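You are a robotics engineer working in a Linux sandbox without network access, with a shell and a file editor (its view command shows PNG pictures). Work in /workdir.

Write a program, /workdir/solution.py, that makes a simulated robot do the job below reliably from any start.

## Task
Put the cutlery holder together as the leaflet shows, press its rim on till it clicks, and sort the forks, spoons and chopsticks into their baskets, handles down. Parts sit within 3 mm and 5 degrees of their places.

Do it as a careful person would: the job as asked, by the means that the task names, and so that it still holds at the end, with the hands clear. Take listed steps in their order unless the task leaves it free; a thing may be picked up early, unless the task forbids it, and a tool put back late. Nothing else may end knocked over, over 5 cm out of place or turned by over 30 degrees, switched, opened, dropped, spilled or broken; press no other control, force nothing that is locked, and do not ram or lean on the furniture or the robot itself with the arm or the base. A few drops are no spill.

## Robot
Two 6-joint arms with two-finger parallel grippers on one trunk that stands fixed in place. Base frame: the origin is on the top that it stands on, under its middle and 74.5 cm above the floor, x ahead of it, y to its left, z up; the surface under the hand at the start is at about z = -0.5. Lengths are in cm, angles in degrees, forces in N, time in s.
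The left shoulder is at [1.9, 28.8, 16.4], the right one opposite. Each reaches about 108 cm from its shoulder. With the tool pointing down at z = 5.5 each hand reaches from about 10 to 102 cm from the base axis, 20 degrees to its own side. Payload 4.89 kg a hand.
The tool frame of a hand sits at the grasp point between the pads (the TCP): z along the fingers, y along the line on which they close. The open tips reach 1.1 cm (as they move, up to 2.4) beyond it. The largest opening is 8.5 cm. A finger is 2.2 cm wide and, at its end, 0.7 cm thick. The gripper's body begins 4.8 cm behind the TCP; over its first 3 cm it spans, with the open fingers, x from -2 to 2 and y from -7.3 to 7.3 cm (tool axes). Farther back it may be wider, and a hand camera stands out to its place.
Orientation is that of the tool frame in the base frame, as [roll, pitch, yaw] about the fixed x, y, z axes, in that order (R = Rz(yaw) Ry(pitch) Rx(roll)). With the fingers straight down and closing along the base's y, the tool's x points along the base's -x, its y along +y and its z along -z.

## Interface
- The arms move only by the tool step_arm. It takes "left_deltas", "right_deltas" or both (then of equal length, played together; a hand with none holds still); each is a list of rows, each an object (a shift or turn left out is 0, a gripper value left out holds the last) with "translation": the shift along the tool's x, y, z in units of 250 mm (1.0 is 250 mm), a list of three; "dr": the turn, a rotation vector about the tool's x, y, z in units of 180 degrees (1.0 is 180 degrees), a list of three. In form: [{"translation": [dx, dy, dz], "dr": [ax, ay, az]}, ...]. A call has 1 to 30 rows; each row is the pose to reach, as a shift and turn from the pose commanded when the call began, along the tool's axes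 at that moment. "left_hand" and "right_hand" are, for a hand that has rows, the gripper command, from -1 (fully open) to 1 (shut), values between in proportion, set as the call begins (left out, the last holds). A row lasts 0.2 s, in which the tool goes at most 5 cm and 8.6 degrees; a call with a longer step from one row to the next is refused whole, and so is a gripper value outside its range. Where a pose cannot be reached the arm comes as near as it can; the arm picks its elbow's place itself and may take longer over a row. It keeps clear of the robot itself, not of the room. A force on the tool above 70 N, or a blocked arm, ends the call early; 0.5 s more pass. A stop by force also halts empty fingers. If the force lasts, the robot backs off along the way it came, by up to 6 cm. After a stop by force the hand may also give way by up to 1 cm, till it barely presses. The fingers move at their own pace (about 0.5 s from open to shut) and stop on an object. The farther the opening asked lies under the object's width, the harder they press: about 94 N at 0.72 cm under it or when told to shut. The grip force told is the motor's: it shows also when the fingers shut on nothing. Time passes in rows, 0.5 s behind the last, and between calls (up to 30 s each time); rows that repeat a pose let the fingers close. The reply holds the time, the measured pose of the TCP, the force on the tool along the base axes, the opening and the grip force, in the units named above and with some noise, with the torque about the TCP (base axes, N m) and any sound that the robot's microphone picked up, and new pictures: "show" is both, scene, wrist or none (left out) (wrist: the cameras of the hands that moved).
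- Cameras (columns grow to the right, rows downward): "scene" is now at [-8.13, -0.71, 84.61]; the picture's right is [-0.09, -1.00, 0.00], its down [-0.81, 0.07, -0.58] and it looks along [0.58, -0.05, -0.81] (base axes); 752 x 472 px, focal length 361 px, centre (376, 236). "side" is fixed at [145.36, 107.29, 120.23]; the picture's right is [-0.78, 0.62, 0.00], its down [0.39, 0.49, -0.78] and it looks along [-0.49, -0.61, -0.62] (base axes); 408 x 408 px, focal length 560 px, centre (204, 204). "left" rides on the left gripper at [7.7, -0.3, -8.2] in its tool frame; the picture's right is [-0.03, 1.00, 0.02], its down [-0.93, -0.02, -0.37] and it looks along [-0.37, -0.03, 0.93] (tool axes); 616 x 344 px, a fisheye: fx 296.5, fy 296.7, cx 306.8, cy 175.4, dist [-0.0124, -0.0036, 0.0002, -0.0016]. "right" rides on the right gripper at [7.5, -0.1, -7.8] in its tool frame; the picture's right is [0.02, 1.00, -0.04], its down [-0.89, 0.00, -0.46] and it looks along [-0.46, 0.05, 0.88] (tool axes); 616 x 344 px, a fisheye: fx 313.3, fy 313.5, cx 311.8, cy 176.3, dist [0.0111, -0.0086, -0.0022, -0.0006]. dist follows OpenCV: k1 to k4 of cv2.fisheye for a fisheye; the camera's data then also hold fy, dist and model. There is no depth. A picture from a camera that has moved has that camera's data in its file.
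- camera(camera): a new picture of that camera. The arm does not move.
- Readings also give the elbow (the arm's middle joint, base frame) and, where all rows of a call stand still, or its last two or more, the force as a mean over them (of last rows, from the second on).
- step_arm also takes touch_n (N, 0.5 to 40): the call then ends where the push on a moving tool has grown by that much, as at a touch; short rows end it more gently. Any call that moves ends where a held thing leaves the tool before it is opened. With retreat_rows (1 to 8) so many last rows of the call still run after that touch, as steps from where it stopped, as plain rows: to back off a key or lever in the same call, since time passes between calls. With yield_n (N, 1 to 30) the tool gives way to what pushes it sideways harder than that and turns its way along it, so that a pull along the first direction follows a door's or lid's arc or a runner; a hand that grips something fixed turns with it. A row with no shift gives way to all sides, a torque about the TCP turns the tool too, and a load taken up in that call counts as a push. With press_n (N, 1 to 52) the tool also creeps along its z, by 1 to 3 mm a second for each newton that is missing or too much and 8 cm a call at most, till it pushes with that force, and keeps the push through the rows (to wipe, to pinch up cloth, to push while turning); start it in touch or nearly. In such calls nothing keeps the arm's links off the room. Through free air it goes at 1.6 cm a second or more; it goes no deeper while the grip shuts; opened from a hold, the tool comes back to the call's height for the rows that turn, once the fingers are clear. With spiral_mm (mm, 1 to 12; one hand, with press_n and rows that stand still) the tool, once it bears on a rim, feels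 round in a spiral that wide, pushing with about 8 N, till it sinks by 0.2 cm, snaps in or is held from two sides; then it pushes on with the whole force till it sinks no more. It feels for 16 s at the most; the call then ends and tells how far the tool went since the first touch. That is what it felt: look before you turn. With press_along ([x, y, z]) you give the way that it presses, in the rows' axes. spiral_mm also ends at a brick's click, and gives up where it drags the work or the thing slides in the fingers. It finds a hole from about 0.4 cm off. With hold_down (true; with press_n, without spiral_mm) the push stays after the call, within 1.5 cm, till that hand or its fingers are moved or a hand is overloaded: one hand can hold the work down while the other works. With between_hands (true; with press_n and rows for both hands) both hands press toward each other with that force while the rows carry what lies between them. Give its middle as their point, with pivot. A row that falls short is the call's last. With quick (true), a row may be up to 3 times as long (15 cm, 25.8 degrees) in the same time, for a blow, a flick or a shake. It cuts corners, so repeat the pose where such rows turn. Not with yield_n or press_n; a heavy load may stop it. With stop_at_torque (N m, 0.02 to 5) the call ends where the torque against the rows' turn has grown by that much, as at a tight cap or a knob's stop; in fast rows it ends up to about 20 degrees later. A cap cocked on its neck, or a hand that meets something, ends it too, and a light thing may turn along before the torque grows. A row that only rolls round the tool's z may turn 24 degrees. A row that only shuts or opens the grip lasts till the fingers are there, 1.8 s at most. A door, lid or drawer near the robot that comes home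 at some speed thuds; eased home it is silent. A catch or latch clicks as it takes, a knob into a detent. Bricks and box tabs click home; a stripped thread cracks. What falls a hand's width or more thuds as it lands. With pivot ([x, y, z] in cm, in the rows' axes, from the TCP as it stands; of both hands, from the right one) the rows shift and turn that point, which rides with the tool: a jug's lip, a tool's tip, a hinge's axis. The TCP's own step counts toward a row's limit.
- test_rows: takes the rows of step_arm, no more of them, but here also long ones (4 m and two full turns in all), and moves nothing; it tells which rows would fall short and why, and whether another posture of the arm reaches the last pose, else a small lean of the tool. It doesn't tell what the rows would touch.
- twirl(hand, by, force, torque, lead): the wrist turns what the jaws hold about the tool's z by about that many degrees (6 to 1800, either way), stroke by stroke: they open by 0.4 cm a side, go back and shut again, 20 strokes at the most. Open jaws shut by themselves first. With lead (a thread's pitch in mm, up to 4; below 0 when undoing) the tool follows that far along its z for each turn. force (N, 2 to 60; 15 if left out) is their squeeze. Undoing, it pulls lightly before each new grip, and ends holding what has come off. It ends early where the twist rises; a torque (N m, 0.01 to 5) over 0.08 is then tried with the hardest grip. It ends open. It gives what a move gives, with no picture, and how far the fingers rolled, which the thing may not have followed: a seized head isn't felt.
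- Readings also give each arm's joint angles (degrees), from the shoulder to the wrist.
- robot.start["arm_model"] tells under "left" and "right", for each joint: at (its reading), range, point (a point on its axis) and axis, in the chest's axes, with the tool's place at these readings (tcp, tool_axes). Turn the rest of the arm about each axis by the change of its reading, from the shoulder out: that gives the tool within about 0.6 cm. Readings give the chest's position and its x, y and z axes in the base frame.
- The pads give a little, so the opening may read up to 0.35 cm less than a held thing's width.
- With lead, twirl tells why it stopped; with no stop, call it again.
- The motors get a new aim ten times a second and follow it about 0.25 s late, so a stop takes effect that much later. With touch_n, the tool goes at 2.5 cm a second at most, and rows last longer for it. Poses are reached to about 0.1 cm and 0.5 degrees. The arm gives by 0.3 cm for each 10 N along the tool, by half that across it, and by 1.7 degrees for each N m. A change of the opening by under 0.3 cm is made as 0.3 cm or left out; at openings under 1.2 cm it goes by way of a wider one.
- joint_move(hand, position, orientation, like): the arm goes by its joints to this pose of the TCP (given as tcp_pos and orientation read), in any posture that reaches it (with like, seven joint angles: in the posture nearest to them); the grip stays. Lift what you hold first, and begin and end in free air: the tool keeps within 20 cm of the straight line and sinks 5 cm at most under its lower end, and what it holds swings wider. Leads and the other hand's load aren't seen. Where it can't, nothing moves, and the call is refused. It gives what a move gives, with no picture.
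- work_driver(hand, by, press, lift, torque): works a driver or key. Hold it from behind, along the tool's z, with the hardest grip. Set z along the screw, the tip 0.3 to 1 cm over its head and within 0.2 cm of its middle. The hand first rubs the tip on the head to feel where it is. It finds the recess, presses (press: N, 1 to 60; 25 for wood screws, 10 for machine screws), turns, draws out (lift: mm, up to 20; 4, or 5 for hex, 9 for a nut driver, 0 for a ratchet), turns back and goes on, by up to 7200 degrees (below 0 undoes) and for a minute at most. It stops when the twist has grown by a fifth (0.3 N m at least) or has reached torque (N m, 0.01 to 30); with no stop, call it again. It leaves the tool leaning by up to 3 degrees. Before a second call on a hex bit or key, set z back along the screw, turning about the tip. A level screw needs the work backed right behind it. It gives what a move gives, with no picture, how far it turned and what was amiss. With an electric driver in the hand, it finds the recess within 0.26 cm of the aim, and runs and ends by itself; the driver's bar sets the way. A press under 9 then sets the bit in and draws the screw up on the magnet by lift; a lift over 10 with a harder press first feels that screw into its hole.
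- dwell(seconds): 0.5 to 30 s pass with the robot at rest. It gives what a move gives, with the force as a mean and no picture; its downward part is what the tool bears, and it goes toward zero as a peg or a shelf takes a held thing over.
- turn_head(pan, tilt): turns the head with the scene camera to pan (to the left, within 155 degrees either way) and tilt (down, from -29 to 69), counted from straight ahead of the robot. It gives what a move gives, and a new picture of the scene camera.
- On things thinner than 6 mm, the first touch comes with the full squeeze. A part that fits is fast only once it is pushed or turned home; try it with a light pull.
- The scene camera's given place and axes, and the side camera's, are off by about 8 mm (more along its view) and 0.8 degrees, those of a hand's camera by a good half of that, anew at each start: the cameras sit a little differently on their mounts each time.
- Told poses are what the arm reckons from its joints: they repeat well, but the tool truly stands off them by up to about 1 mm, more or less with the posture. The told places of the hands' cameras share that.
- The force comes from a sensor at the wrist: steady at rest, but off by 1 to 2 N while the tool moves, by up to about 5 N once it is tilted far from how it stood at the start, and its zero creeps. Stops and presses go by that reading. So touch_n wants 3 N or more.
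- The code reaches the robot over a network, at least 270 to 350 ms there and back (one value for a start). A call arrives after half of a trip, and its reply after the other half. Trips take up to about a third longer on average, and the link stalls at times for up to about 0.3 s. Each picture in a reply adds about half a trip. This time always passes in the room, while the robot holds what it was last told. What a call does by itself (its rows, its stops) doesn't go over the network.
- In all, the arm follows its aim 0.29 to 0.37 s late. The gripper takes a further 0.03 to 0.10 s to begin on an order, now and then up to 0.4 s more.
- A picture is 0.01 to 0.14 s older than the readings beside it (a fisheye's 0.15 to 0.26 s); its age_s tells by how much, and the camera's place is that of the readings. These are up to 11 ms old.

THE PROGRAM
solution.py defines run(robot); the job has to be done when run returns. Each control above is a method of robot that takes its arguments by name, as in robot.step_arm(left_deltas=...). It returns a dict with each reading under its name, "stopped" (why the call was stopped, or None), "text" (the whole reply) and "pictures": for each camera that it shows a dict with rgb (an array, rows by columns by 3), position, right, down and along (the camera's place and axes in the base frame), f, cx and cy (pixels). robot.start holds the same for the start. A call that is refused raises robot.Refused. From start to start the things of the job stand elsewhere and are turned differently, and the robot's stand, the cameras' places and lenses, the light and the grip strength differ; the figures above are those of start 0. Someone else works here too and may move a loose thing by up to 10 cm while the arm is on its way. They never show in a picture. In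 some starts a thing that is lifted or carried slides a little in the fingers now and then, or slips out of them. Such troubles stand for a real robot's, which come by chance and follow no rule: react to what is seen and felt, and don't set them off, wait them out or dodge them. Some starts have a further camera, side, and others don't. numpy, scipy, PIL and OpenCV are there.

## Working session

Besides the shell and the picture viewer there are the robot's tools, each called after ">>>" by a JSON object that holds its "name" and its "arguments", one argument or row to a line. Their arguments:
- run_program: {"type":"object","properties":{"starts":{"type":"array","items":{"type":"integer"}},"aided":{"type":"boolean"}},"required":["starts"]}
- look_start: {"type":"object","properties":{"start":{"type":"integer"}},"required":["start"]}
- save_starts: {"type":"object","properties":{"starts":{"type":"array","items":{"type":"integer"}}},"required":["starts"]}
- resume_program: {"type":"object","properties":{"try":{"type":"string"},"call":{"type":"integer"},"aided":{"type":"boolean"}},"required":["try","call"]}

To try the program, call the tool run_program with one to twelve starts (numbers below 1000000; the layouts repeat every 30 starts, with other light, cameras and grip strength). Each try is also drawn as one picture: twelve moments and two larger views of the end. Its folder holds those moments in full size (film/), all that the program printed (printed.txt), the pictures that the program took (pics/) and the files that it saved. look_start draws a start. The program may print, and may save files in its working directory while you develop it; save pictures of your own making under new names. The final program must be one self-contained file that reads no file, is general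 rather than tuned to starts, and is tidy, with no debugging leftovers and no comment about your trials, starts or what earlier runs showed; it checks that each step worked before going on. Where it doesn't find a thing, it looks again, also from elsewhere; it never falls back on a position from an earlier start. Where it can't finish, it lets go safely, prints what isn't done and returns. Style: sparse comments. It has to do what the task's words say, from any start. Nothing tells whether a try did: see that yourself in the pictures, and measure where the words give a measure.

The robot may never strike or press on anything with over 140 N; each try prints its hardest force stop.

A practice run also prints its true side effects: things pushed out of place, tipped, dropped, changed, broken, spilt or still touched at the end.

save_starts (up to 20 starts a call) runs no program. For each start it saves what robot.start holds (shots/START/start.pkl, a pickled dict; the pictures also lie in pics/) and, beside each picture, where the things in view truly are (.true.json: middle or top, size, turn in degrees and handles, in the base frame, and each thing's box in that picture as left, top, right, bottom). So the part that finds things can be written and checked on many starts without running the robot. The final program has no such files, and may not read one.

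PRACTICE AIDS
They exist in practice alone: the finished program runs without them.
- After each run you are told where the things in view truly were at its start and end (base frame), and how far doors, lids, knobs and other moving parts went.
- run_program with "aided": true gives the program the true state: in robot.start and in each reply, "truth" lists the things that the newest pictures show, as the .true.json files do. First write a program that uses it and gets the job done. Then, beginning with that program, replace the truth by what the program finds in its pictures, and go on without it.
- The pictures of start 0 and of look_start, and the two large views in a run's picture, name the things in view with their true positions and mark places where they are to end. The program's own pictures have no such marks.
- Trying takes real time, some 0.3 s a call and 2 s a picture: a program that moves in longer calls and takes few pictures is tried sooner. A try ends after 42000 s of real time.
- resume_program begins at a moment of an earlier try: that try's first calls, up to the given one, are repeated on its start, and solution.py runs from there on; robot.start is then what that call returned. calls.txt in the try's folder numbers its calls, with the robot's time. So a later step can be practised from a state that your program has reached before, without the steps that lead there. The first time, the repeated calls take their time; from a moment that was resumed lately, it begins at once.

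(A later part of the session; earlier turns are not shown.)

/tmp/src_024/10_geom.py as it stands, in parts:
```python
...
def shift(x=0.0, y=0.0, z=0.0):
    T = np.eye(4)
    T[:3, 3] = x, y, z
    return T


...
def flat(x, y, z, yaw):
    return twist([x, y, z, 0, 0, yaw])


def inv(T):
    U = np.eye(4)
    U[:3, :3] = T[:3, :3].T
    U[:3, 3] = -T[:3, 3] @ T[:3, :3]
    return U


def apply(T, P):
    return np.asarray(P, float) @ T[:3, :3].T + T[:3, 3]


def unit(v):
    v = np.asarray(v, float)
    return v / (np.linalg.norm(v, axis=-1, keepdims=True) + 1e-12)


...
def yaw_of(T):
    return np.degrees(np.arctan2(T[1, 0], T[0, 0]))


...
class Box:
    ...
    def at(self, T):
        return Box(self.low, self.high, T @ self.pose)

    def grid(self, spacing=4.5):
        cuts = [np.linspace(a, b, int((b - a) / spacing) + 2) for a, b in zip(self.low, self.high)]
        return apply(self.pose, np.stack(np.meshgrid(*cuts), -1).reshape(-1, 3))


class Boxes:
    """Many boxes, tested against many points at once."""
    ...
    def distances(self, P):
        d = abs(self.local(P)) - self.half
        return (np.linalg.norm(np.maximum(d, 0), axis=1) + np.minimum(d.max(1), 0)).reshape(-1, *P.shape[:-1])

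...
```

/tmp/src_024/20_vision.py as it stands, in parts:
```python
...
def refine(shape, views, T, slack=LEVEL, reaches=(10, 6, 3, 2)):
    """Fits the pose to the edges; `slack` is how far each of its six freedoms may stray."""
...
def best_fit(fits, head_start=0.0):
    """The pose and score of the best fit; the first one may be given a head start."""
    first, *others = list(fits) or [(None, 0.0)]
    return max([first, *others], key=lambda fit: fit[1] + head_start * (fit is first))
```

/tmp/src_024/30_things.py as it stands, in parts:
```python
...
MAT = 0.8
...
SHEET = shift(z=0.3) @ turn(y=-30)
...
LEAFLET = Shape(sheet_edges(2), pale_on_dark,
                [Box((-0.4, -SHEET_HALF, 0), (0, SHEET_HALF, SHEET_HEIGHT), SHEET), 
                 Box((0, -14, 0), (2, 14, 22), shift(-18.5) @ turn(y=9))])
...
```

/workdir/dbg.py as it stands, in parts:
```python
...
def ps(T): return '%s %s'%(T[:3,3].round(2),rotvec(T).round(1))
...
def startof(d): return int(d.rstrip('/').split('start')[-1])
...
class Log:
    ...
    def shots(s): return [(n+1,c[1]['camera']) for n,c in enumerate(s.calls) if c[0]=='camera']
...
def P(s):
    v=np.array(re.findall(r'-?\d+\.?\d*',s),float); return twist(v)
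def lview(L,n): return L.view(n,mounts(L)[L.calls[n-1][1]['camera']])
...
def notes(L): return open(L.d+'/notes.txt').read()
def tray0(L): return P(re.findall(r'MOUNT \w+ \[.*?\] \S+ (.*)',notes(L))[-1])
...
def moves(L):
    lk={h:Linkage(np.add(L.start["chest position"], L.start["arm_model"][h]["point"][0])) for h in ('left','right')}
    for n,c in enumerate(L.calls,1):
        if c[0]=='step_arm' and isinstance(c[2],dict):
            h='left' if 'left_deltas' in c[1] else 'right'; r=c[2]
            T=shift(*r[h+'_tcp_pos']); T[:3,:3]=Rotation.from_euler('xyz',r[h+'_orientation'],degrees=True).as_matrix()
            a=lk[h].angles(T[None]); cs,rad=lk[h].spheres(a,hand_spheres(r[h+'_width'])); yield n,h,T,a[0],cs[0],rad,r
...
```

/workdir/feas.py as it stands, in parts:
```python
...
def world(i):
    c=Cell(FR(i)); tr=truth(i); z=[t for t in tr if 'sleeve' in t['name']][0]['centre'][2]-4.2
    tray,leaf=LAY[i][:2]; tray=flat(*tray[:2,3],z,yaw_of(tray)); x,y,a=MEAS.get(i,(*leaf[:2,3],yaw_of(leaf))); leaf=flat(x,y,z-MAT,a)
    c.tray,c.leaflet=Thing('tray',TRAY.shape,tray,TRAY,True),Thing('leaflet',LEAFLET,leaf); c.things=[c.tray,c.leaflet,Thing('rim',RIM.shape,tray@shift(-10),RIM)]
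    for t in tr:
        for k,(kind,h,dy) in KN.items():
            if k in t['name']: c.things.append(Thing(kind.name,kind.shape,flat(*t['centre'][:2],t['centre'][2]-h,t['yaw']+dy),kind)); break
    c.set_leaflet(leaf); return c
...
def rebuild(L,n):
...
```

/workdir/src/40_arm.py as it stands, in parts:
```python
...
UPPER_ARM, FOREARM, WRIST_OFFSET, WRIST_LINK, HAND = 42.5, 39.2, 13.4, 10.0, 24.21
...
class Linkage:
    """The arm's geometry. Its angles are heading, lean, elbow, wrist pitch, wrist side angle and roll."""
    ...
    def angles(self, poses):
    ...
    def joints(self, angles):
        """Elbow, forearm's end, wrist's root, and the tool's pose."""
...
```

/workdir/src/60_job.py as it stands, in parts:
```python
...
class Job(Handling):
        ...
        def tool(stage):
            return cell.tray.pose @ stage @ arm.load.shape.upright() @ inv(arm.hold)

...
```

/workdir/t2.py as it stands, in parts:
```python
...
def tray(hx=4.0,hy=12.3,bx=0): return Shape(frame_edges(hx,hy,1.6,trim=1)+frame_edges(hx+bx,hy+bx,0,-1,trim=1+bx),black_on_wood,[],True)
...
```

```bash
cd /workdir && diff -rq src /tmp/src_024; cat > /tmp/a.py <<'EOF'
from feas import *
for d in ('024_start176','024_start170','021_start140'):
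    L=Log(d); txt=notes(L); print(d, 'tray',ps(tray0(L)), re.findall(r'#(\d+) leaflet (\[.*)',txt), 'scene cam',L.start['pictures']['scene']['position'],'chest',L.start['chest position'],L.start['arm_model']['right']['point'][0])
    lean={int(n):int(f) for n,f in re.findall(r'#(\d+) TEXT.*leant on something, up to (\d+)',txt)}
    hand='right' if '176' in d else 'left'
    post=Box((-12, -3.5, 0), (-4, 3.5, 95))
    last=None
    for n,h,T,a,cs,rad,r in moves(L):
        if h==hand and (n in lean or n+1 in lean):
            c=rebuild(L,n) if last is None or n-last>20 else c; last=n
            dl=Boxes([b.at(c.leaflet.pose) for b in LEAFLET.boxes]).distances(cs)-rad
            dp=Boxes([post]).distances(cs)-rad
            print(n,lean.get(n),a.round(),'leaf %.1f'%dl.min(),tuple(map(int,np.unravel_index(dl.argmin(),dl.shape))),'post %.1f'%dp.min(),int(dp.argmin()),'elbow',r[h+'_elbow'],cs[17].round())
    print(ps(c.leaflet.pose))
EOF
./py /tmp/a.py
```

```text
024_start176 tray [51.63 -3.84  0.58] [ 0.   0.  -4.7] [] scene cam [-8.01 -0.76 84.77] chest [0.0, -0.0, 16.39] [6.0, -42.0, 0.0]
493 None [  6.  24.  64. -27.  23. -96.] leaf 5.9 (0, 7) post 17.6 2 elbow [23.01, -39.6, 55.28] [ 22. -32.  55.]
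494 37 [  13.   42.   39.  -33.   10. -165.] leaf 1.9 (0, 8) post 17.3 2 elbow [33.71, -34.88, 47.79] [ 32. -27.  48.]
500 34 [  13.   41.   41.  -33.   10. -165.] leaf 2.2 (0, 8) post 17.3 2 elbow [33.3, -34.99, 48.19] [ 32. -27.  48.]
502 22 [  15.   28.   63.  -32.   11. -163.] leaf 6.8 (0, 8) post 17.3 2 elbow [25.18, -36.11, 53.91] [ 23. -29.  54.]
522 None [ 16.  25. 132.  34. -31.  37.] leaf 0.4 (0, 34) post 17.3 2 elbow [23.4, -36.51, 54.79] [ 21. -29.  55.]
523 22 [ 18.  46.  42. -38.   8.  10.] leaf 1.9 (0, 9) post 17.3 2 elbow [34.59, -31.71, 46.19] [ 32. -24.  46.]
529 25 [ 18.  46.  42. -39.   8.  11.] leaf 1.8 (0, 9) post 17.3 2 elbow [34.69, -31.72, 46.0] [ 32. -24.  46.]
531 25 [ 21.  34.  63. -38.  10.  13.] leaf 6.5 (0, 8) post 17.4 2 elbow [27.8, -32.82, 51.7] [ 25. -26.  52.]
599 19 [ 31.  54.  64. -40. -42. -38.] leaf 1.9 (0, 10) post 18.3 2 elbow [34.88, -23.7, 41.6] [ 31. -17.  42.]
600 18 [ 31.  54.  64. -40. -42. -38.] leaf 1.9 (0, 10) post 18.3 2 elbow [34.88, -23.7, 41.6] [ 31. -17.  42.]
601 22 [ 31.  51.  63. -40. -42. -38.] leaf 2.9 (0, 10) post 18.3 2 elbow [34.0, -24.32, 43.11] [ 30. -18.  43.]
[37.12 -4.87 -0.22] [ 0.   0.  -1.2]
024_start170 tray [43.07  2.16  0.14] [ 0.  0. -1.] [('554', '[26.56 -1.51 -0.66][ 0.   0.  -1.8]'), ('560', '[26.44 -1.66 -0.66][ 0.   0.  -2.1]'), ('732', '[26.7   4.37 -0.66][ 0.   0.  -2.1]'), ('737', '[26.64  4.47 -0.66][ 0.   0.  -1.7]')] scene cam [-8.63 -1.11 84.11] chest [-0.01, -0.0, 16.42] [6.0, -42.0, 0.0]
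679 13 [-62.  65.  49.  22.  28. -48.] leaf 0.6 (0, 12) post 7.1 12 elbow [23.29, 7.81, 34.71] [16.  4. 35.]
681 12 [-62.  65.  50.  23.  28. -48.] leaf 0.6 (0, 12) post 7.1 12 elbow [23.4, 7.82, 34.7] [16.  4. 35.]
682 12 [-62.  65.  50.  23.  27. -48.] leaf 0.6 (0, 12) post 7.1 12 elbow [23.4, 7.82, 34.7] [16.  4. 35.]
683 16 [-62.  62.  49.  23.  28. -48.] leaf 1.8 (0, 11) post 7.1 12 elbow [22.92, 8.6, 36.41] [16.  5. 36.]
[26.44 -1.66 -0.66] [ 0.   0.  -2.1]
021_start140 tray [43.09  2.2   0.12] [ 0.   0.  -1.2] [('499', '[26.51 -1.33 -0.68][ 0.  0. -2.]'), ('505', '[26.46 -1.29 -0.68][ 0.   0.  -1.8]'), ('657', '[26.7   4.7  -0.68][ 0.   0.  -1.8]'), ('662', '[26.65  4.89 -0.68][ 0.   0.  -1.4]')] scene cam [-8.42 -0.74 84.28] chest [0.0, 0.02, 16.41] [6.0, -42.0, 0.0]
610 None [-62.  62.  49.  23.  27. -48.] leaf 1.6 (0, 11) post 7.2 12 elbow [23.09, 8.5, 36.3] [16.  5. 36.]
611 14 [-62.  65.  49.  23.  28. -48.] leaf 0.5 (0, 12) post 7.1 12 elbow [23.4, 7.79, 34.59] [16.  4. 35.]
612 17 [-62.  65.  49.  23.  28. -48.] leaf 0.5 (0, 12) post 7.1 12 elbow [23.39, 7.71, 34.58] [16.  4. 35.]
613 17 [-62.  64.  50.  23.  28. -48.] leaf 0.6 (0, 12) post 7.1 12 elbow [23.39, 7.81, 34.7] [16.  4. 35.]
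614 9 [-62.  62.  49.  23.  28. -48.] leaf 1.7 (0, 11) post 7.1 12 elbow [23.01, 8.51, 36.39] [16.  5. 36.]
[26.46 -1.29 -0.68] [ 0.   0.  -1.8]
```

View /workdir/runs/024_start176/film.png

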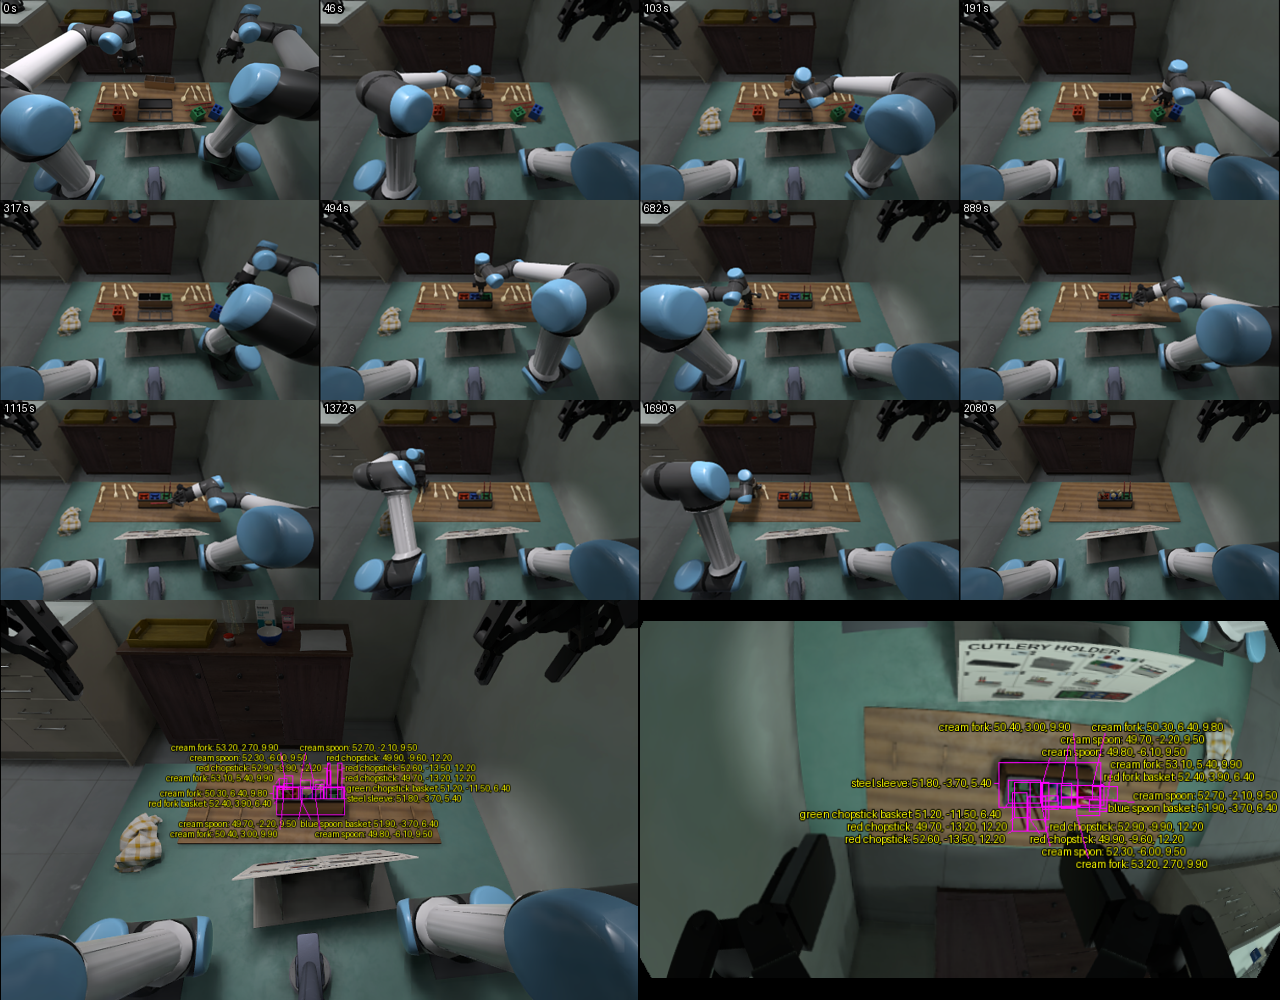

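```bash
cd /workdir && cat > hull.py <<'EOF'
# leaflet points near the upper arm / forearm, in the link's frame, with and without reported contact
from feas import *
def leaflets(L):
    txt=notes(L); m=[int(x) for x in re.findall(r'#(\d+) MOUNT',txt)]
    ns=[n for n,h in L.shots() if n>m[1]][:2]; V=[lview(L,n) for n in ns]; tray=tray0(L)
    l=world(startof(L.d)%30).leaflet.pose; start=flat(*l[:2,3],tray[2,3]-MAT,yaw_of(l))
    pose,score=best_fit(refine(LEAFLET,V,start@shift(x,y),reaches=(16,10,5,3)) for x in (-2,0,2) for y in (-6,-3,0,3,6))
    out=[(0,pose,score)]
    ls=re.findall(r'#(\d+) leaflet (\[.*)',txt); lifted=[int(x) for x in re.findall(r'#(\d+) lifted',txt)]
    for k,n0 in enumerate(lifted):
        if 2*k+1<len(ls): out+=[(n0-3,None,0),(int(ls[2*k][0]),P(ls[2*k+1][1]),1)]
    return out
if __name__=='__main__':
  pts=LEAFLET.boxes[0].grid(0.5); pts=pts[(abs(pts[:,1])>20.9)|(apply(inv(SHEET),pts)[:,2]>29.6)]
  for d in sys.argv[1:]:
    try: L=Log(d); lf=leaflets(L)
    except Exception as e: print(d,'skip',e); continue
    txt=notes(L); lean={int(n):(w,int(f)) for n,w,f in re.findall(r'#(\d+) TEXT.*?(upper arm|forearm|\w+) leant on something, up to (\d+)',txt)}
    lk={h:Linkage(np.add(L.start["chest position"], L.start["arm_model"][h]["point"][0])) for h in ('left','right')}
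    rec=[]
    for n,c in enumerate(L.calls,1):
        if c[0]!='step_arm' or not isinstance(c[2],dict): continue
        leaf=[p for k,p,s in lf if k<n][-1]
        if leaf is None: continue
        h='left' if 'left_deltas' in c[1] else 'right'; W=apply(leaf,pts)
        T=L.tool(n,h); a=lk[h].angles(T[None]); elbow,end,root,_=lk[h].joints(a); inward=((root-end)/WRIST_OFFSET)[0]
        for name,A,B in (('upper arm',lk[h].base,elbow[0]),('forearm',elbow[0],end[0])):
            u=unit(B-A); w=np.cross(inward,u)*lk[h].inward; Q=(W-A)@np.array([u,inward,w]).T
            near=(Q[:,0]>-8)&(Q[:,0]<48)&(np.hypot(Q[:,1]-(13.8 if name=='upper arm' else 0),Q[:,2])<11)
            if near.any(): rec.append((name,n,h,Q[near],lean.get(n),lean.get(n+1),any(k<n for k in lean)))
    pickle.dump((lf,rec),open('v/hull_%s.pkl'%os.path.basename(d),'wb')); print(d[-12:],ps(lf[0][1]),'%.2f'%lf[0][2],len(rec),flush=True)
EOF
ls -d runs/019* runs/02[0-4]_* | xargs -n 35 -P 2 ./py hull.py | sort | awk '{printf "%s; ", $0}' | sed 's/  */ /g' | cut -c1-6000
```

```text
/019_start31 [28.74 -4.1 -0.44] [0. 0. 3.7] 0.44 293; /019_start35 [31.84 -6.01 -0.81] [0. 0. 3.9] 0.58 85; /019_start36 [27.06 6.19 -0.63] [ 0. 0. -5.3] 0.49 130; 020_start120 [33.88 -4.01 -0.51] [0. 0. 4.9] 0.54 132; 020_start121 [28.91 -4.06 -0.47] [0. 0. 2.7] 0.53 297; 020_start122 [30.55 -8.74 -0.45] [0. 0. 8.2] 0.44 95; 020_start123 [30.48 12.92 -0.12] [0. 0. 5.8] 0.59 273; 020_start124 [28.01 -3.22 -0.83] [ 0. 0. -4.2] 0.57 294; 020_start125 [32.14 -5.86 -0.74] [0. 0. 4.2] 0.50 85; 020_start127 [30.66 15.64 -0.19] [ 0. 0. -1.4] 0.60 164; 020_start128 [30.49 11.5 -0.71] [ 0. 0. -6.] 0.62 12; 020_start129 [25.94 -9.31 -0.81] [ 0. 0. -1.4] 0.61 283; 020_start130 [29.78 4.35 -0.18] [0. 0. 0.9] 0.64 244; 020_start131 [30.48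 1.06 -0.58] [0. 0. 1.1] 0.65 247; 020_start132 [34.98 6.19 -0.91] [0. 0. 7.2] 0.55 150; 021_start133 [37.11 12.01 -0.56] [ 0. 0. -3.9] 0.46 38; 021_start134 [29.47 10.4 -0.53] [0. 0. 0.1] 0.56 27; 021_start135 [26.62 3.76 -0.36] [0. 0. 1.4] 0.56 298; 021_start136 [29.85 -8.61 -0.26] [ 0. 0. -4.4] 0.49 194; 021_start137 [26.24 -2.31 -0.42] [0. 0. 0.6] 0.56 404; 021_start138 [37.76 13.25 -0.8 ] [ 0. 0. -4.3] 0.68 126; 021_start139 [26.13 9.94 -0.31] [0. 0. 0.1] 0.57 60; 021_start140 [26.66 4.62 -0.68] [ 0. 0. -2.] 0.54 276; 021_start141 [31.8 7.54 -0.24] [0. 0. 5.4] 0.54 232; 021_start142 [30.75 2.39 -0.17] [ 0. 0. -4.1] 0.54 17; 021_start143 [35.01 4.48 -0.65] [0. 0. 4.8] 0.58 12; 021_start144 [34.5 3.42 -0.4 ] [ 0. 0. -1.] 0.57 142; 022_start145 [35.41 7.3 -0.3 ] [ 0. 0. -2.7] 0.48 78; 022_start146 [34.58 -4.76 -0.16] [ 0. 0. -1.8] 0.65 33; 022_start147 [25.74 4.33 -0.14] [0. 0. 3.6] 0.59 392; 022_start148 [35.03 2.92 -0.26] [0. 0. 2.4] 0.62 170; 022_start149 [28.6 -8.49 -0.7 ] [ 0. 0. -5.7] 0.56 192; 022_start150 [33.88 -4.05 -0.48] [0. 0. 4.5] 0.57 20; 022_start151 [29.14 -4.01 -0.46] [0. 0. 3.2] 0.53 295; 022_start152 [30.56 -8.8 -0.42] [0. 0. 7.8] 0.56 139; 022_start153 [30.35 12.91 -0.2 ] [0. 0. 5.7] 0.52 262; 022_start154 [27.97 -3.24 -0.93] [ 0. 0. -3.8] 0.53 173; 022_start155 [32.09 -5.89 -0.77] [0. 0. 4.2] 0.57 13; 022_start156 [27.35 6.31 -0.53] [ 0. 0. -4.9] 0.54 40; 023_start157 [30.51 15.55 -0.23] [ 0. 0. -1.6] 0.55 178; 023_start158 [30.44 11.26 -0.73] [ 0. 0. -6.3] 0.52 173; 023_start159 [25.88 -9.2 -0.85] [ 0. 0. -1.] 0.53 338; 023_start160 [29.73 4.38 -0.12] [0. 0. 0.9] 0.54 250; 023_start161 [30.41 0.99 -0.51] [0. 0. 0.7] 0.58 37; 023_start162 [34.8 6.02 -0.98] [0. 0. 6.9] 0.52 155; 023_start163 [37.1 11.93 -0.43] [ 0. 0. -4.1] 0.48 151; 023_start164 [29.46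 10.28 -0.54] [0. 0. 0.1] 0.60 167; 023_start165 [26.64 3.7 -0.36] [0. 0. 1.2] 0.58 361; 023_start166 [29.85 -8.79 -0.27] [ 0. 0. -4.4] 0.49 182; 023_start167 [26.41 -2.26 -0.4 ] [0. 0. 0.2] 0.69 329; 023_start168 [37. 13.88 -0.85] [ 0. 0. -3.] 0.51 238; 024_start169 [26.03 10.08 -0.29] [0. 0. 0.5] 0.60 226; 024_start170 [26.73 4.5 -0.66] [ 0. 0. -1.8] 0.57 270; 024_start171 [31.77 7.59 -0.22] [0. 0. 5.7] 0.60 210; 024_start172 [30.73 2.33 -0.15] [ 0. 0. -4.5] 0.46 212; 024_start173 [34.99 4.54 -0.68] [0. 0. 4.7] 0.49 143; 024_start174 [34.48 3.32 -0.4 ] [ 0. 0. -1.1] 0.51 174; 024_start175 [35.23 7.45 -0.31] [ 0. 0. -1.8] 0.54 154; 024_start176 [34.49 -4.86 -0.22] [ 0. 0. -0.9] 0.58 207; 024_start177 [25.61 4.33 -0.16] [0. 0. 3.7] 0.62 197; 024_start178 [35.08 2.82 -0.19] [0. 0. 1.9] 0.61 170; 024_start179 [28.55 -8.32 -0.74] [ 0. 0. -5.4] 0.53 178; 024_start189 [25.94 -9.48 -0.77] [ 0. 0. -1.2] 0.56 287; 
```

```bash
cd /workdir && ls && wc -l src/*.py && cat src/40_arm.py
```

```text
build.sh
cam.py
dbg.py
dev
dry.py
dry.sh
dry_extra.py
ed.py
ev.sh
feas.py
hull.py
layout.pkl
mont.py
mount0.pkl
nt.sh
pics
prof.py
py
replay.py
runs
shots
solution.py
src
start0
t.py
t1.py
t10.py
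t11.py
t12.py
t13.py
t2.py
t3.py
t4.py
t5.py
t6.py
t7.py
t8.py
t9.py
trays.json
truth.py
tt.py
v
  115 src/10_geom.py
  305 src/20_vision.py
   48 src/25_search.py
  302 src/30_things.py
  332 src/40_arm.py
  224 src/50_cell.py
   68 src/55_grasps.py
  508 src/60_job.py
 1902 total


# ---------------------------------------------------------------- arms

class Trouble(Exception):
    """A step did not work."""


DOWN = turn(y=180)
WIDEST = 8.5
TUCKS = (0, -8, -16, -24, -32)
UPPER_ARM, FOREARM, WRIST_OFFSET, WRIST_LINK, HAND = 42.5, 39.2, 13.4, 10.0, 24.21
GIRTHS = np.repeat([5.5, 4.5, 5.5, 3.5], [3, 13, 3, 10])


def pointing(position, yaw, tilt=0.0):
    return flat(*position, yaw) @ turn(y=-tilt) @ DOWN


def tip_reach(width):
    """How far the finger tips lie beyond the TCP at this opening."""
    return np.sqrt(5.7 ** 2 - (width / 2 - 0.55) ** 2) - 3.27


def finger_boxes(width):
    tip = tip_reach(width)
    finger = [Box((-1.3, width / 2 - 0.1, tip - 4), (1.3, width / 2 + 1.5, tip + 0.2)),
              Box((-2.1, 0, -9), (2.1, max(6.5, width / 2 + 3.3), tip - 6)),
              Box((-2.1, width / 2, tip - 6), (2.1, width / 2 + 3.6, tip - 3.6))]
    return finger + [box.at(turn(z=180)) for box in finger]


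def hand_spheres(width):
    y, tip = width / 2, tip_reach(width)
    finger = [(x, y + 0.35, tip - z, 0.35) for x in (-0.78, 0, 0.78) for z in (0.33, 1.0)]
    finger += [(x, y + 0.65, tip - z, 0.65) for x in (-0.5, 0.5) for z in (1.35, 2.3, 3.2)]
    finger += [(x, y + 0.9, tip - 4.7, 1.0) for x in (-1, 1)]
    finger += [(0, y + 2.2, tip - 4.6, 1.3), (0, 0.65 * y + 4.0, tip / 2 - 5.7, 1.5), (0, 0.3 * y + 5.4, -7.3 - 0.3 * y, 1.7),
               (0, 0.3 * y + 1.4, -5.2, 2.2), (0, 2.8, -8, 2.6)]
    body = [(0, 0, z, 4.6) for z in (-12.5, -16, -20, -24, -27)] + [(8.1, 0, -10.1, 2.7), (5.2, 0, -11.6, 1.5), (-4, 0, -10, 3)]
    return np.vstack([finger, np.array(finger) * [1, -1, 1, 1], body])


def came_off(reply):
    return "left the tool" in (reply["stopped"] or "")


class Linkage:
    """The arm's geometry. Its angles are heading, lean, elbow, wrist pitch, wrist side angle and roll."""

    def __init__(self, base):
        self.base, self.inward = np.array(base, float), -np.sign(base[1])

    @staticmethod
    def plane(heading):
        c, s = np.cos(heading), np.sin(heading)
        return np.stack([c, s, 0 * c], -1), np.stack([-s, c, 0 * c], -1)

    def angles(self, poses):
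        x, z = poses[:, :3, 0], poses[:, :3, 2]
        wrist = poses[:, :3, 3] - HAND * z - self.base
        with np.errstate(invalid="ignore"):
            heading = np.arctan2(wrist[:, 1], wrist[:, 0])
            heading -= self.inward * np.arcsin(WRIST_OFFSET / np.hypot(wrist[:, 0], wrist[:, 1]))
            ahead, left = self.plane(heading)
            link = unit(np.cross(z, left))
            root = wrist - WRIST_LINK * link
            out, up = (root * ahead).sum(-1), root[:, 2]
            elbow = np.arccos((out ** 2 + up ** 2 - UPPER_ARM ** 2 - FOREARM ** 2) / (2 * UPPER_ARM * FOREARM))
        lean = np.arctan2(out, up) - np.arctan2(FOREARM * np.sin(elbow), UPPER_ARM + FOREARM * np.cos(elbow))
        pitch = np.arctan2(link[:, 2], (link * ahead).sum(-1))
        roll = np.arctan2((x * np.cross(link, z)).sum(-1), -(x * link).sum(-1))
        return np.degrees([heading, lean, elbow, pitch, np.arcsin((z * left).sum(-1).clip(-1, 1)), roll]).T

    @staticmethod
    def allows(angles, spare=0):
        heading, lean, elbow, pitch, side, roll = angles.T
        turns = np.array([heading, lean - 10, elbow - 87, lean + elbow + pitch - 103, side, roll]).T
        return (abs(turns) < np.subtract([120, 75, 69, 160, 70, 173], spare)).all(-1)

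    def joints(self, angles):
        """Elbow, forearm's end, wrist's root, and the tool's pose."""
        heading, lean, bend, pitch, side, roll = np.radians(angles).T[:, :, None]
        ahead, left = self.plane(heading[:, 0])
        up = np.array([0.0, 0.0, 1.0])
        elbow = self.base + UPPER_ARM * (np.sin(lean) * ahead + np.cos(lean) * up)
        end = elbow + FOREARM * (np.sin(lean + bend) * ahead + np.cos(lean + bend) * up)
        root = end + self.inward * WRIST_OFFSET * left
        link = np.cos(pitch) * ahead + np.sin(pitch) * up
        z = np.cos(side) * np.cross(left, link) + np.sin(side) * left
        x = np.sin(roll) * np.cross(link, z) - np.cos(roll) * link
        poses = np.tile(np.eye(4), (len(angles), 1, 1))
        poses[:, :3] = np.stack([x, np.cross(z, x), z, root + WRIST_LINK * link + HAND * z], -1)
        return elbow, end, root, poses

    def spheres(self, angles, carried):
        """Centres and radii that cover the links; `carried` are spheres in the tool's frame."""
        elbow, end, root, poses = self.joints(angles)
        inward = (root - end) / WRIST_OFFSET
        wrist = poses[:, :3, 3] - HAND * poses[:, :3, 2]
        links = [(self.base + 4 * inward, self.base + 15.5 * inward, 3, 7.0),
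                 (self.base + 13.8 * inward, elbow + 13.8 * inward, 13, 6.0), (elbow + 2 * inward, elbow + 15 * inward, 3, 7.0),
                 (elbow, end, 10, 7.0), (end - 1.5 * inward, root, 5, 5.2),
                 (1.2 * root - 0.2 * wrist, wrist, 4, 5.2)]
        held = np.einsum("nij,sj->nsi", poses[:, :3, :3], carried[:, :3]) + poses[:, None, :3, 3]
        centres = np.concatenate([np.linspace(a, b, n, axis=1) for a, b, n, _ in links] + [held], 1)
        return centres, np.concatenate([np.full(n, r) for _, _, n, r in links] + [carried[:, 3]])

    def sweep(self, a, b):
        """Poses on the way from one set of angles to another."""
        return self.joints(np.linspace(a, b, int(np.linalg.norm((b - a) * [0.7, 0.7, 0.5, 0.3, 0.3, 0.25])) + 2))[3]


class Arm:
    def __init__(self, cell, name):
        self.cell, self.name = cell, name
        start = cell.robot.start
        self.linkage = Linkage(np.add(start["chest position"], start["arm_model"][name]["point"][0]))
        self.lens = inv(self.pose) @ View(start["pictures"][name]).told
        self.mount = np.eye(4)
        self.rest, self.outward_limit = self.pose, 0
        self.load = self.hold = self.held_width = self.source = None

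    def reading(self, key):
        return np.array(self.cell.readings[f"{self.name}_{key}"], float)

    @property
    def pose(self):
        T = shift(*self.reading("tcp_pos"))
        T[:3, :3] = Rotation.from_euler("xyz", self.reading("orientation"), degrees=True).as_matrix()
        return T

    @property
    def width(self):
        return float(self.reading("width"))

    @property
    def other(self):
        return next(arm for arm in self.cell.arms if arm is not self)

    def outfit(self):
        """Spheres round the hand and its load."""
        points = apply(self.hold, self.load.shape.points()) if self.load else np.zeros((0, 3))
        return np.vstack([hand_spheres(self.width), np.c_[points, np.zeros(len(points))]])

    def clearance(self, poses, outfit=None, ignore=(), partner=None):
        """For each pose and obstacle the room between them; `partner` is a pose to assume for the other arm."""
        angles = self.linkage.angles(np.asarray(poses))
        outfit = self.outfit() if outfit is None else outfit
        centres, radii = self.linkage.spheres(np.nan_to_num(angles), outfit)
        room = list((Boxes(self.cell.obstacles(ignore)).distances(centres) - radii).min(-1))
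        own = np.linalg.norm(centres[:, :len(GIRTHS), None] - centres[:, None, -len(outfit):], axis=-1)
        own -= GIRTHS[:, None] + np.where(outfit[:, 3] > 0, outfit[:, 3], 2.0)
        partner = self.other.pose if partner is None else partner
        points, sizes = self.other.linkage.spheres(self.other.linkage.angles(partner[None]), self.other.outfit())
        apart = (cdist(centres.reshape(-1, 3), points[0]) - sizes).min(1).reshape(len(angles), -1) - radii
        return np.where(self.linkage.allows(angles), [*room, own.min((1, 2)), apart.min(1) - 1.5], -99.0).T

    def room(self, ways, width, ignore=()):
        """The least room along each of these rows of poses, with the other arm at rest unless it holds something."""
        ways = np.asarray(ways)
        room = np.full(len(ways), -99.0)
        angles = self.linkage.angles(ways.reshape(-1, 4, 4))
        ok = self.linkage.allows(angles, 3) & (-self.linkage.inward * angles[:, 0] < self.outward_limit)
        ok = ok.reshape(len(ways), -1).all(1)
        if ok.any():
            each = self.clearance(ways[ok].reshape(-1, 4, 4), hand_spheres(width), ignore, None if self.other.load else self.other.rest)
            room[ok] = each.reshape(ok.sum(), -1).min(1)
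        return room

    def elbow_room(self, boxes, poses):
        """For each pose, the room between these boxes and the shoulder or a long link."""
        centres = self.linkage.spheres(np.nan_to_num(self.linkage.angles(poses)), np.zeros((0, 4)))[0]
        return (Boxes(boxes).distances(centres[:, :len(GIRTHS)]) - GIRTHS).min((0, 2))

    def size_up(self, obstacles):
        """Finds how far the arm can swing outward between the leaflet and the camera's post, and where it rests."""
        headings = np.arange(-21, 90, 3)
        angles = np.array([(-self.linkage.inward * heading, lean, 45, 0, 0, 0) for lean in TUCKS for heading in headings])
        centres, radii = self.linkage.spheres(angles, hand_spheres(0))
        room = (Boxes(obstacles).distances(centres) - radii).min((0, 2)).reshape(len(TUCKS), -1)
        self.outward_limit = headings[np.cumprod(room[:, 1:] > 0.3, axis=1).sum(1).max()] + 1
        comfort = room.clip(max=1.5) - abs(headings) / 20 - abs(np.add(TUCKS, 16))[:, None] / 40
        self.rest = self.linkage.joints(angles)[3][comfort.argmax()]

    def effort(self, poses, start=None):
        angles = self.linkage.angles(np.array([self.pose if start is None else start, *poses]))
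        effort = np.linalg.norm((angles[1:] - angles[0]) * [2, 2, 1.5, 1, 1, 0.7], axis=1)
        return np.where(self.linkage.allows(angles[1:]), effort, np.inf)

    def route(self, goal, margin):
        """A way to the goal that keeps clear of everything known, or None."""
        ends = np.array([self.pose, goal])
        first, last = self.linkage.angles(ends)
        outfit = self.outfit()
        room = self.clearance(ends, outfit)
        if room[1].min() < -0.5:
            return None
        needed = np.minimum(np.where(room > -99, room, margin).min(0) - 0.2, margin)
        detours = [[]]
        for lift in (3, 8, 14, 22):
            raised = ends.copy()
            raised[:, 2, 3] = ends[:, 2, 3].max() + lift
            above = self.linkage.angles(raised)
            detours += [above[:1], above[1:], above]
        for lean in TUCKS:
            for forearm in (105, 85):
                tucked = np.array([first, last])
                tucked[:, 1:3] = lean, forearm - lean
                detours += [tucked, [detours[6][0], *tucked, detours[6][1]]]
        for spread in np.linspace(0.2, 1.5, 120):
            shares = np.sort(self.cell.random.random(2))[:, None]
            detours.append(first + shares * (last - first) + spread * self.cell.random.normal([0, -8, 0, 0, 0, 0], [15, 12, 12, 25, 20, 35], (2, 6)))
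        for detour in detours:
            stops = np.array([first, *detour, last])
            if self.linkage.allows(stops[1:]).all():
                path = np.concatenate([self.linkage.sweep(a, b) for a, b in zip(stops, stops[1:])])
                if all((self.clearance(part, outfit) >= needed).all() for part in (path[1::6], path[1:])):
                    return path
        return None

    def step(self, poses, width=None, **options):
        back = inv(self.pose)
        options[f"{self.name}_deltas"] = [{"translation": (D[:3, 3] / 25).tolist(), "dr": (rotvec(D) / 180).tolist()}
                                          for D in back @ np.asarray(poses)]
        if width is not None:
            options[f"{self.name}_hand"] = float(np.clip(1 - 2 * width / WIDEST, -1, 1))
        reply = self.cell.call("step_arm", **options)
        if self.load and (self.width < self.held_width - 0.25 or came_off(reply)):
            note('LOST', self.load.name, self.width, ps(self.pose))
            lost, self.load = self.load, None
            self.cell.things.remove(lost)
            raise Trouble(f"the {lost.name} slipped out of the fingers")
        if self.load and abs(self.width - self.held_width) > 0.05:
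            self.held_width = self.width
            raise Trouble(f"the {self.load.name} slid in the fingers")
        return reply

    def follow(self, path, pace=4.2, **options):
        """Runs along a path at `pace` cm a row, easing in and out. False if something stopped it."""
        lengths = [max(d / pace, a / min(7.5, 1.5 + 1.5 * pace)) + 1e-6 for d, a in map(gap, path, path[1:])]
        times = np.r_[0, np.cumsum(lengths)]
        k = np.arange(int(times[-1]) + 3)
        speeds = np.minimum(1, np.minimum(k + 1, k[::-1] + 1) / 3)
        places = np.interp(np.cumsum(speeds) / speeds.sum() * times[-1], times, np.arange(len(path)))
        rows = [blend(path[int(p)], path[min(int(p) + 1, len(path) - 1)], p % 1) for p in places]
        for part in np.array_split(np.array(rows), (len(rows) + 22) // 23):
            reply = self.step(part, **options)
            if came_off(reply):
                reached = np.argmin([sum(gap(self.pose, row)) for row in part])
                reply = self.step([*part[reached:], part[-1]], **options)
            if reply["stopped"]:
                return False
            distance, angle = gap(self.pose, part[-1])
            if distance > 0.7 or angle > 1.0:
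                if distance > 3 or angle > 6:
                    raise Trouble(f"the {self.name} arm fell short")
                self.cell.call("dwell", seconds=0.5)
                self.step([part[-1]] * 2)
        return True

    def glide(self, goal, pace=2.0):
        if not self.follow(line(self.pose, goal), pace):
            raise Trouble(f"the {self.name} hand met something")

    def feel(self, goal, force=5.0, pace=0.5):
        """Moves straight toward the goal till it touches something. True if it did."""
        self.cell.call("dwell", seconds=0.5)
        return not self.follow(line(self.pose, goal), pace, touch_n=force)

    def go(self, goal):
        for margin, pace in ((2.0, 4.2), (0.2, 2.0)):
            path = self.route(goal, margin)
            if path is not None:
                if not self.follow(path, pace):
                    raise Trouble(f"the {self.name} arm met something")
                return True
        return False

    def park(self):
        return gap(self.pose, self.rest)[0] < 1 or self.go(self.rest)

    def reach(self, goal):
        """Goes to the goal if there is a free way. The other arm makes room first."""
        if not self.other.load:
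            self.other.park()
        return self.go(goal)

    def rise(self, height, pace=2.5):
        self.glide(shift(z=height) @ self.pose, pace)

    def lift(self):
        """Lifts the load, slantwise where it would brush the shoulder."""
        raised = shift(z=4) @ self.pose
        room = self.elbow_room([box.at(raised @ self.hold) for box in self.load.shape.boxes], raised[None])
        ahead, _ = self.linkage.plane(np.radians(self.linkage.angles(raised[None])[0, 0]))
        self.glide(shift(*2 * (4 - room).clip(0, 2) * ahead) @ raised, 2.5)

    def press(self, force, rows=5, **options):
        """Pushes straight down."""
        return self.step([self.pose] * rows, press_n=force, press_along=(-self.pose[2, :3]).tolist(), **options)

    def travel(self, goal):
        if not self.reach(goal):
            raise Trouble(f"the {self.name} arm has no free way")

    def grip(self, width):
        if abs(self.width - width) > 0.15:
            self.step([self.pose] * 3, width)
        return self.width

    def picture(self):
        blinds = [box.at(arm.pose) for arm in self.cell.arms for box in finger_boxes(arm.width)]
        return View(self.cell.call("camera", camera=self.name)["pictures"][self.name], self.mount, blinds + self.cell.screens)

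    def aim(self, eye, target, roll):
        """The tool's pose that puts the target in the middle of a picture taken from the eye."""
        along = unit(np.subtract(target, eye))
        down = unit(np.cross(along, turn(z=roll)[:3, 1]) + 1e-6)
        camera = shift(*eye)
        camera[:3, :3] = Rotation.from_matrix(np.array([np.cross(down, along), down, along]).T).as_matrix()
        return camera @ inv(self.lens)

    def look(self, target, offsets, rolls=range(-180, 180, 30), near=None):
        """A picture of the target from the first of these offsets that can be reached, or None."""
        for offset in offsets:
            poses = np.array([self.aim(np.add(target, offset), target, roll) for roll in rolls])
            poses = poses[self.room(poses[:, None], self.width) > 0.5]
            for pose in poses[np.argsort(self.effort(poses, near) + 150 * poses[:, 2, 2])[:2]]:
                if self.reach(pose):
                    return self.picture()
        return None
```

```bash
cd /workdir && cat hull.py && ls v | head -50
```

```text
# leaflet points near the upper arm / forearm, in the link's frame, with and without reported contact
from feas import *
def leaflets(L):
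    txt=notes(L); m=[int(x) for x in re.findall(r'#(\d+) MOUNT',txt)]
    ns=[n for n,h in L.shots() if n>m[1]][:2]; V=[lview(L,n) for n in ns]; tray=tray0(L)
    l=world(startof(L.d)%30).leaflet.pose; start=flat(*l[:2,3],tray[2,3]-MAT,yaw_of(l))
    pose,score=best_fit(refine(LEAFLET,V,start@shift(x,y),reaches=(16,10,5,3)) for x in (-2,0,2) for y in (-6,-3,0,3,6))
    out=[(0,pose,score)]
    ls=re.findall(r'#(\d+) leaflet (\[.*)',txt); lifted=[int(x) for x in re.findall(r'#(\d+) lifted',txt)]
    for k,n0 in enumerate(lifted):
        if 2*k+1<len(ls): out+=[(n0-3,None,0),(int(ls[2*k][0]),P(ls[2*k+1][1]),1)]
    return out
if __name__=='__main__':
  pts=LEAFLET.boxes[0].grid(0.5); pts=pts[(abs(pts[:,1])>20.9)|(apply(inv(SHEET),pts)[:,2]>29.6)]
  for d in sys.argv[1:]:
    try: L=Log(d); lf=leaflets(L)
    except Exception as e: print(d,'skip',e); continue
    txt=notes(L); lean={int(n):(w,int(f)) for n,w,f in re.findall(r'#(\d+) TEXT.*?(upper arm|forearm|\w+) leant on something, up to (\d+)',txt)}
    lk={h:Linkage(np.add(L.start["chest position"], L.start["arm_model"][h]["point"][0])) for h in ('left','right')}
    rec=[]
    for n,c in enumerate(L.calls,1):
        if c[0]!='step_arm' or not isinstance(c[2],dict): continue
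        leaf=[p for k,p,s in lf if k<n][-1]
        if leaf is None: continue
        h='left' if 'left_deltas' in c[1] else 'right'; W=apply(leaf,pts)
        T=L.tool(n,h); a=lk[h].angles(T[None]); elbow,end,root,_=lk[h].joints(a); inward=((root-end)/WRIST_OFFSET)[0]
        for name,A,B in (('upper arm',lk[h].base,elbow[0]),('forearm',elbow[0],end[0])):
            u=unit(B-A); w=np.cross(inward,u)*lk[h].inward; Q=(W-A)@np.array([u,inward,w]).T
            near=(Q[:,0]>-8)&(Q[:,0]<48)&(np.hypot(Q[:,1]-(13.8 if name=='upper arm' else 0),Q[:,2])<11)
            if near.any(): rec.append((name,n,h,Q[near],lean.get(n),lean.get(n+1),any(k<n for k in lean)))
    pickle.dump((lf,rec),open('v/hull_%s.pkl'%os.path.basename(d),'wb')); print(d[-12:],ps(lf[0][1]),'%.2f'%lf[0][2],len(rec),flush=True)
022_start150.pkl
022_start155.pkl
022_start156.pkl
a.png
b.png
c.png
c0.png
c1.png
d.png
dry.txt
e2
hull_019_start31.pkl
hull_019_start35.pkl
hull_019_start36.pkl
hull_020_start120.pkl
hull_020_start121.pkl
hull_020_start122.pkl
hull_020_start123.pkl
hull_020_start124.pkl
hull_020_start125.pkl
hull_020_start127.pkl
hull_020_start128.pkl
hull_020_start129.pkl
hull_020_start130.pkl
hull_020_start131.pkl
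hull_020_start132.pkl
hull_021_start133.pkl
hull_021_start134.pkl
hull_021_start135.pkl
hull_021_start136.pkl
hull_021_start137.pkl
hull_021_start138.pkl
hull_021_start139.pkl
hull_021_start140.pkl
hull_021_start141.pkl
hull_021_start142.pkl
hull_021_start143.pkl
hull_021_start144.pkl
hull_022_start145.pkl
hull_022_start146.pkl
hull_022_start147.pkl
hull_022_start148.pkl
hull_022_start149.pkl
hull_022_start150.pkl
hull_022_start151.pkl
hull_022_start152.pkl
hull_022_start153.pkl
hull_022_start154.pkl
hull_022_start155.pkl
hull_022_start156.pkl
```

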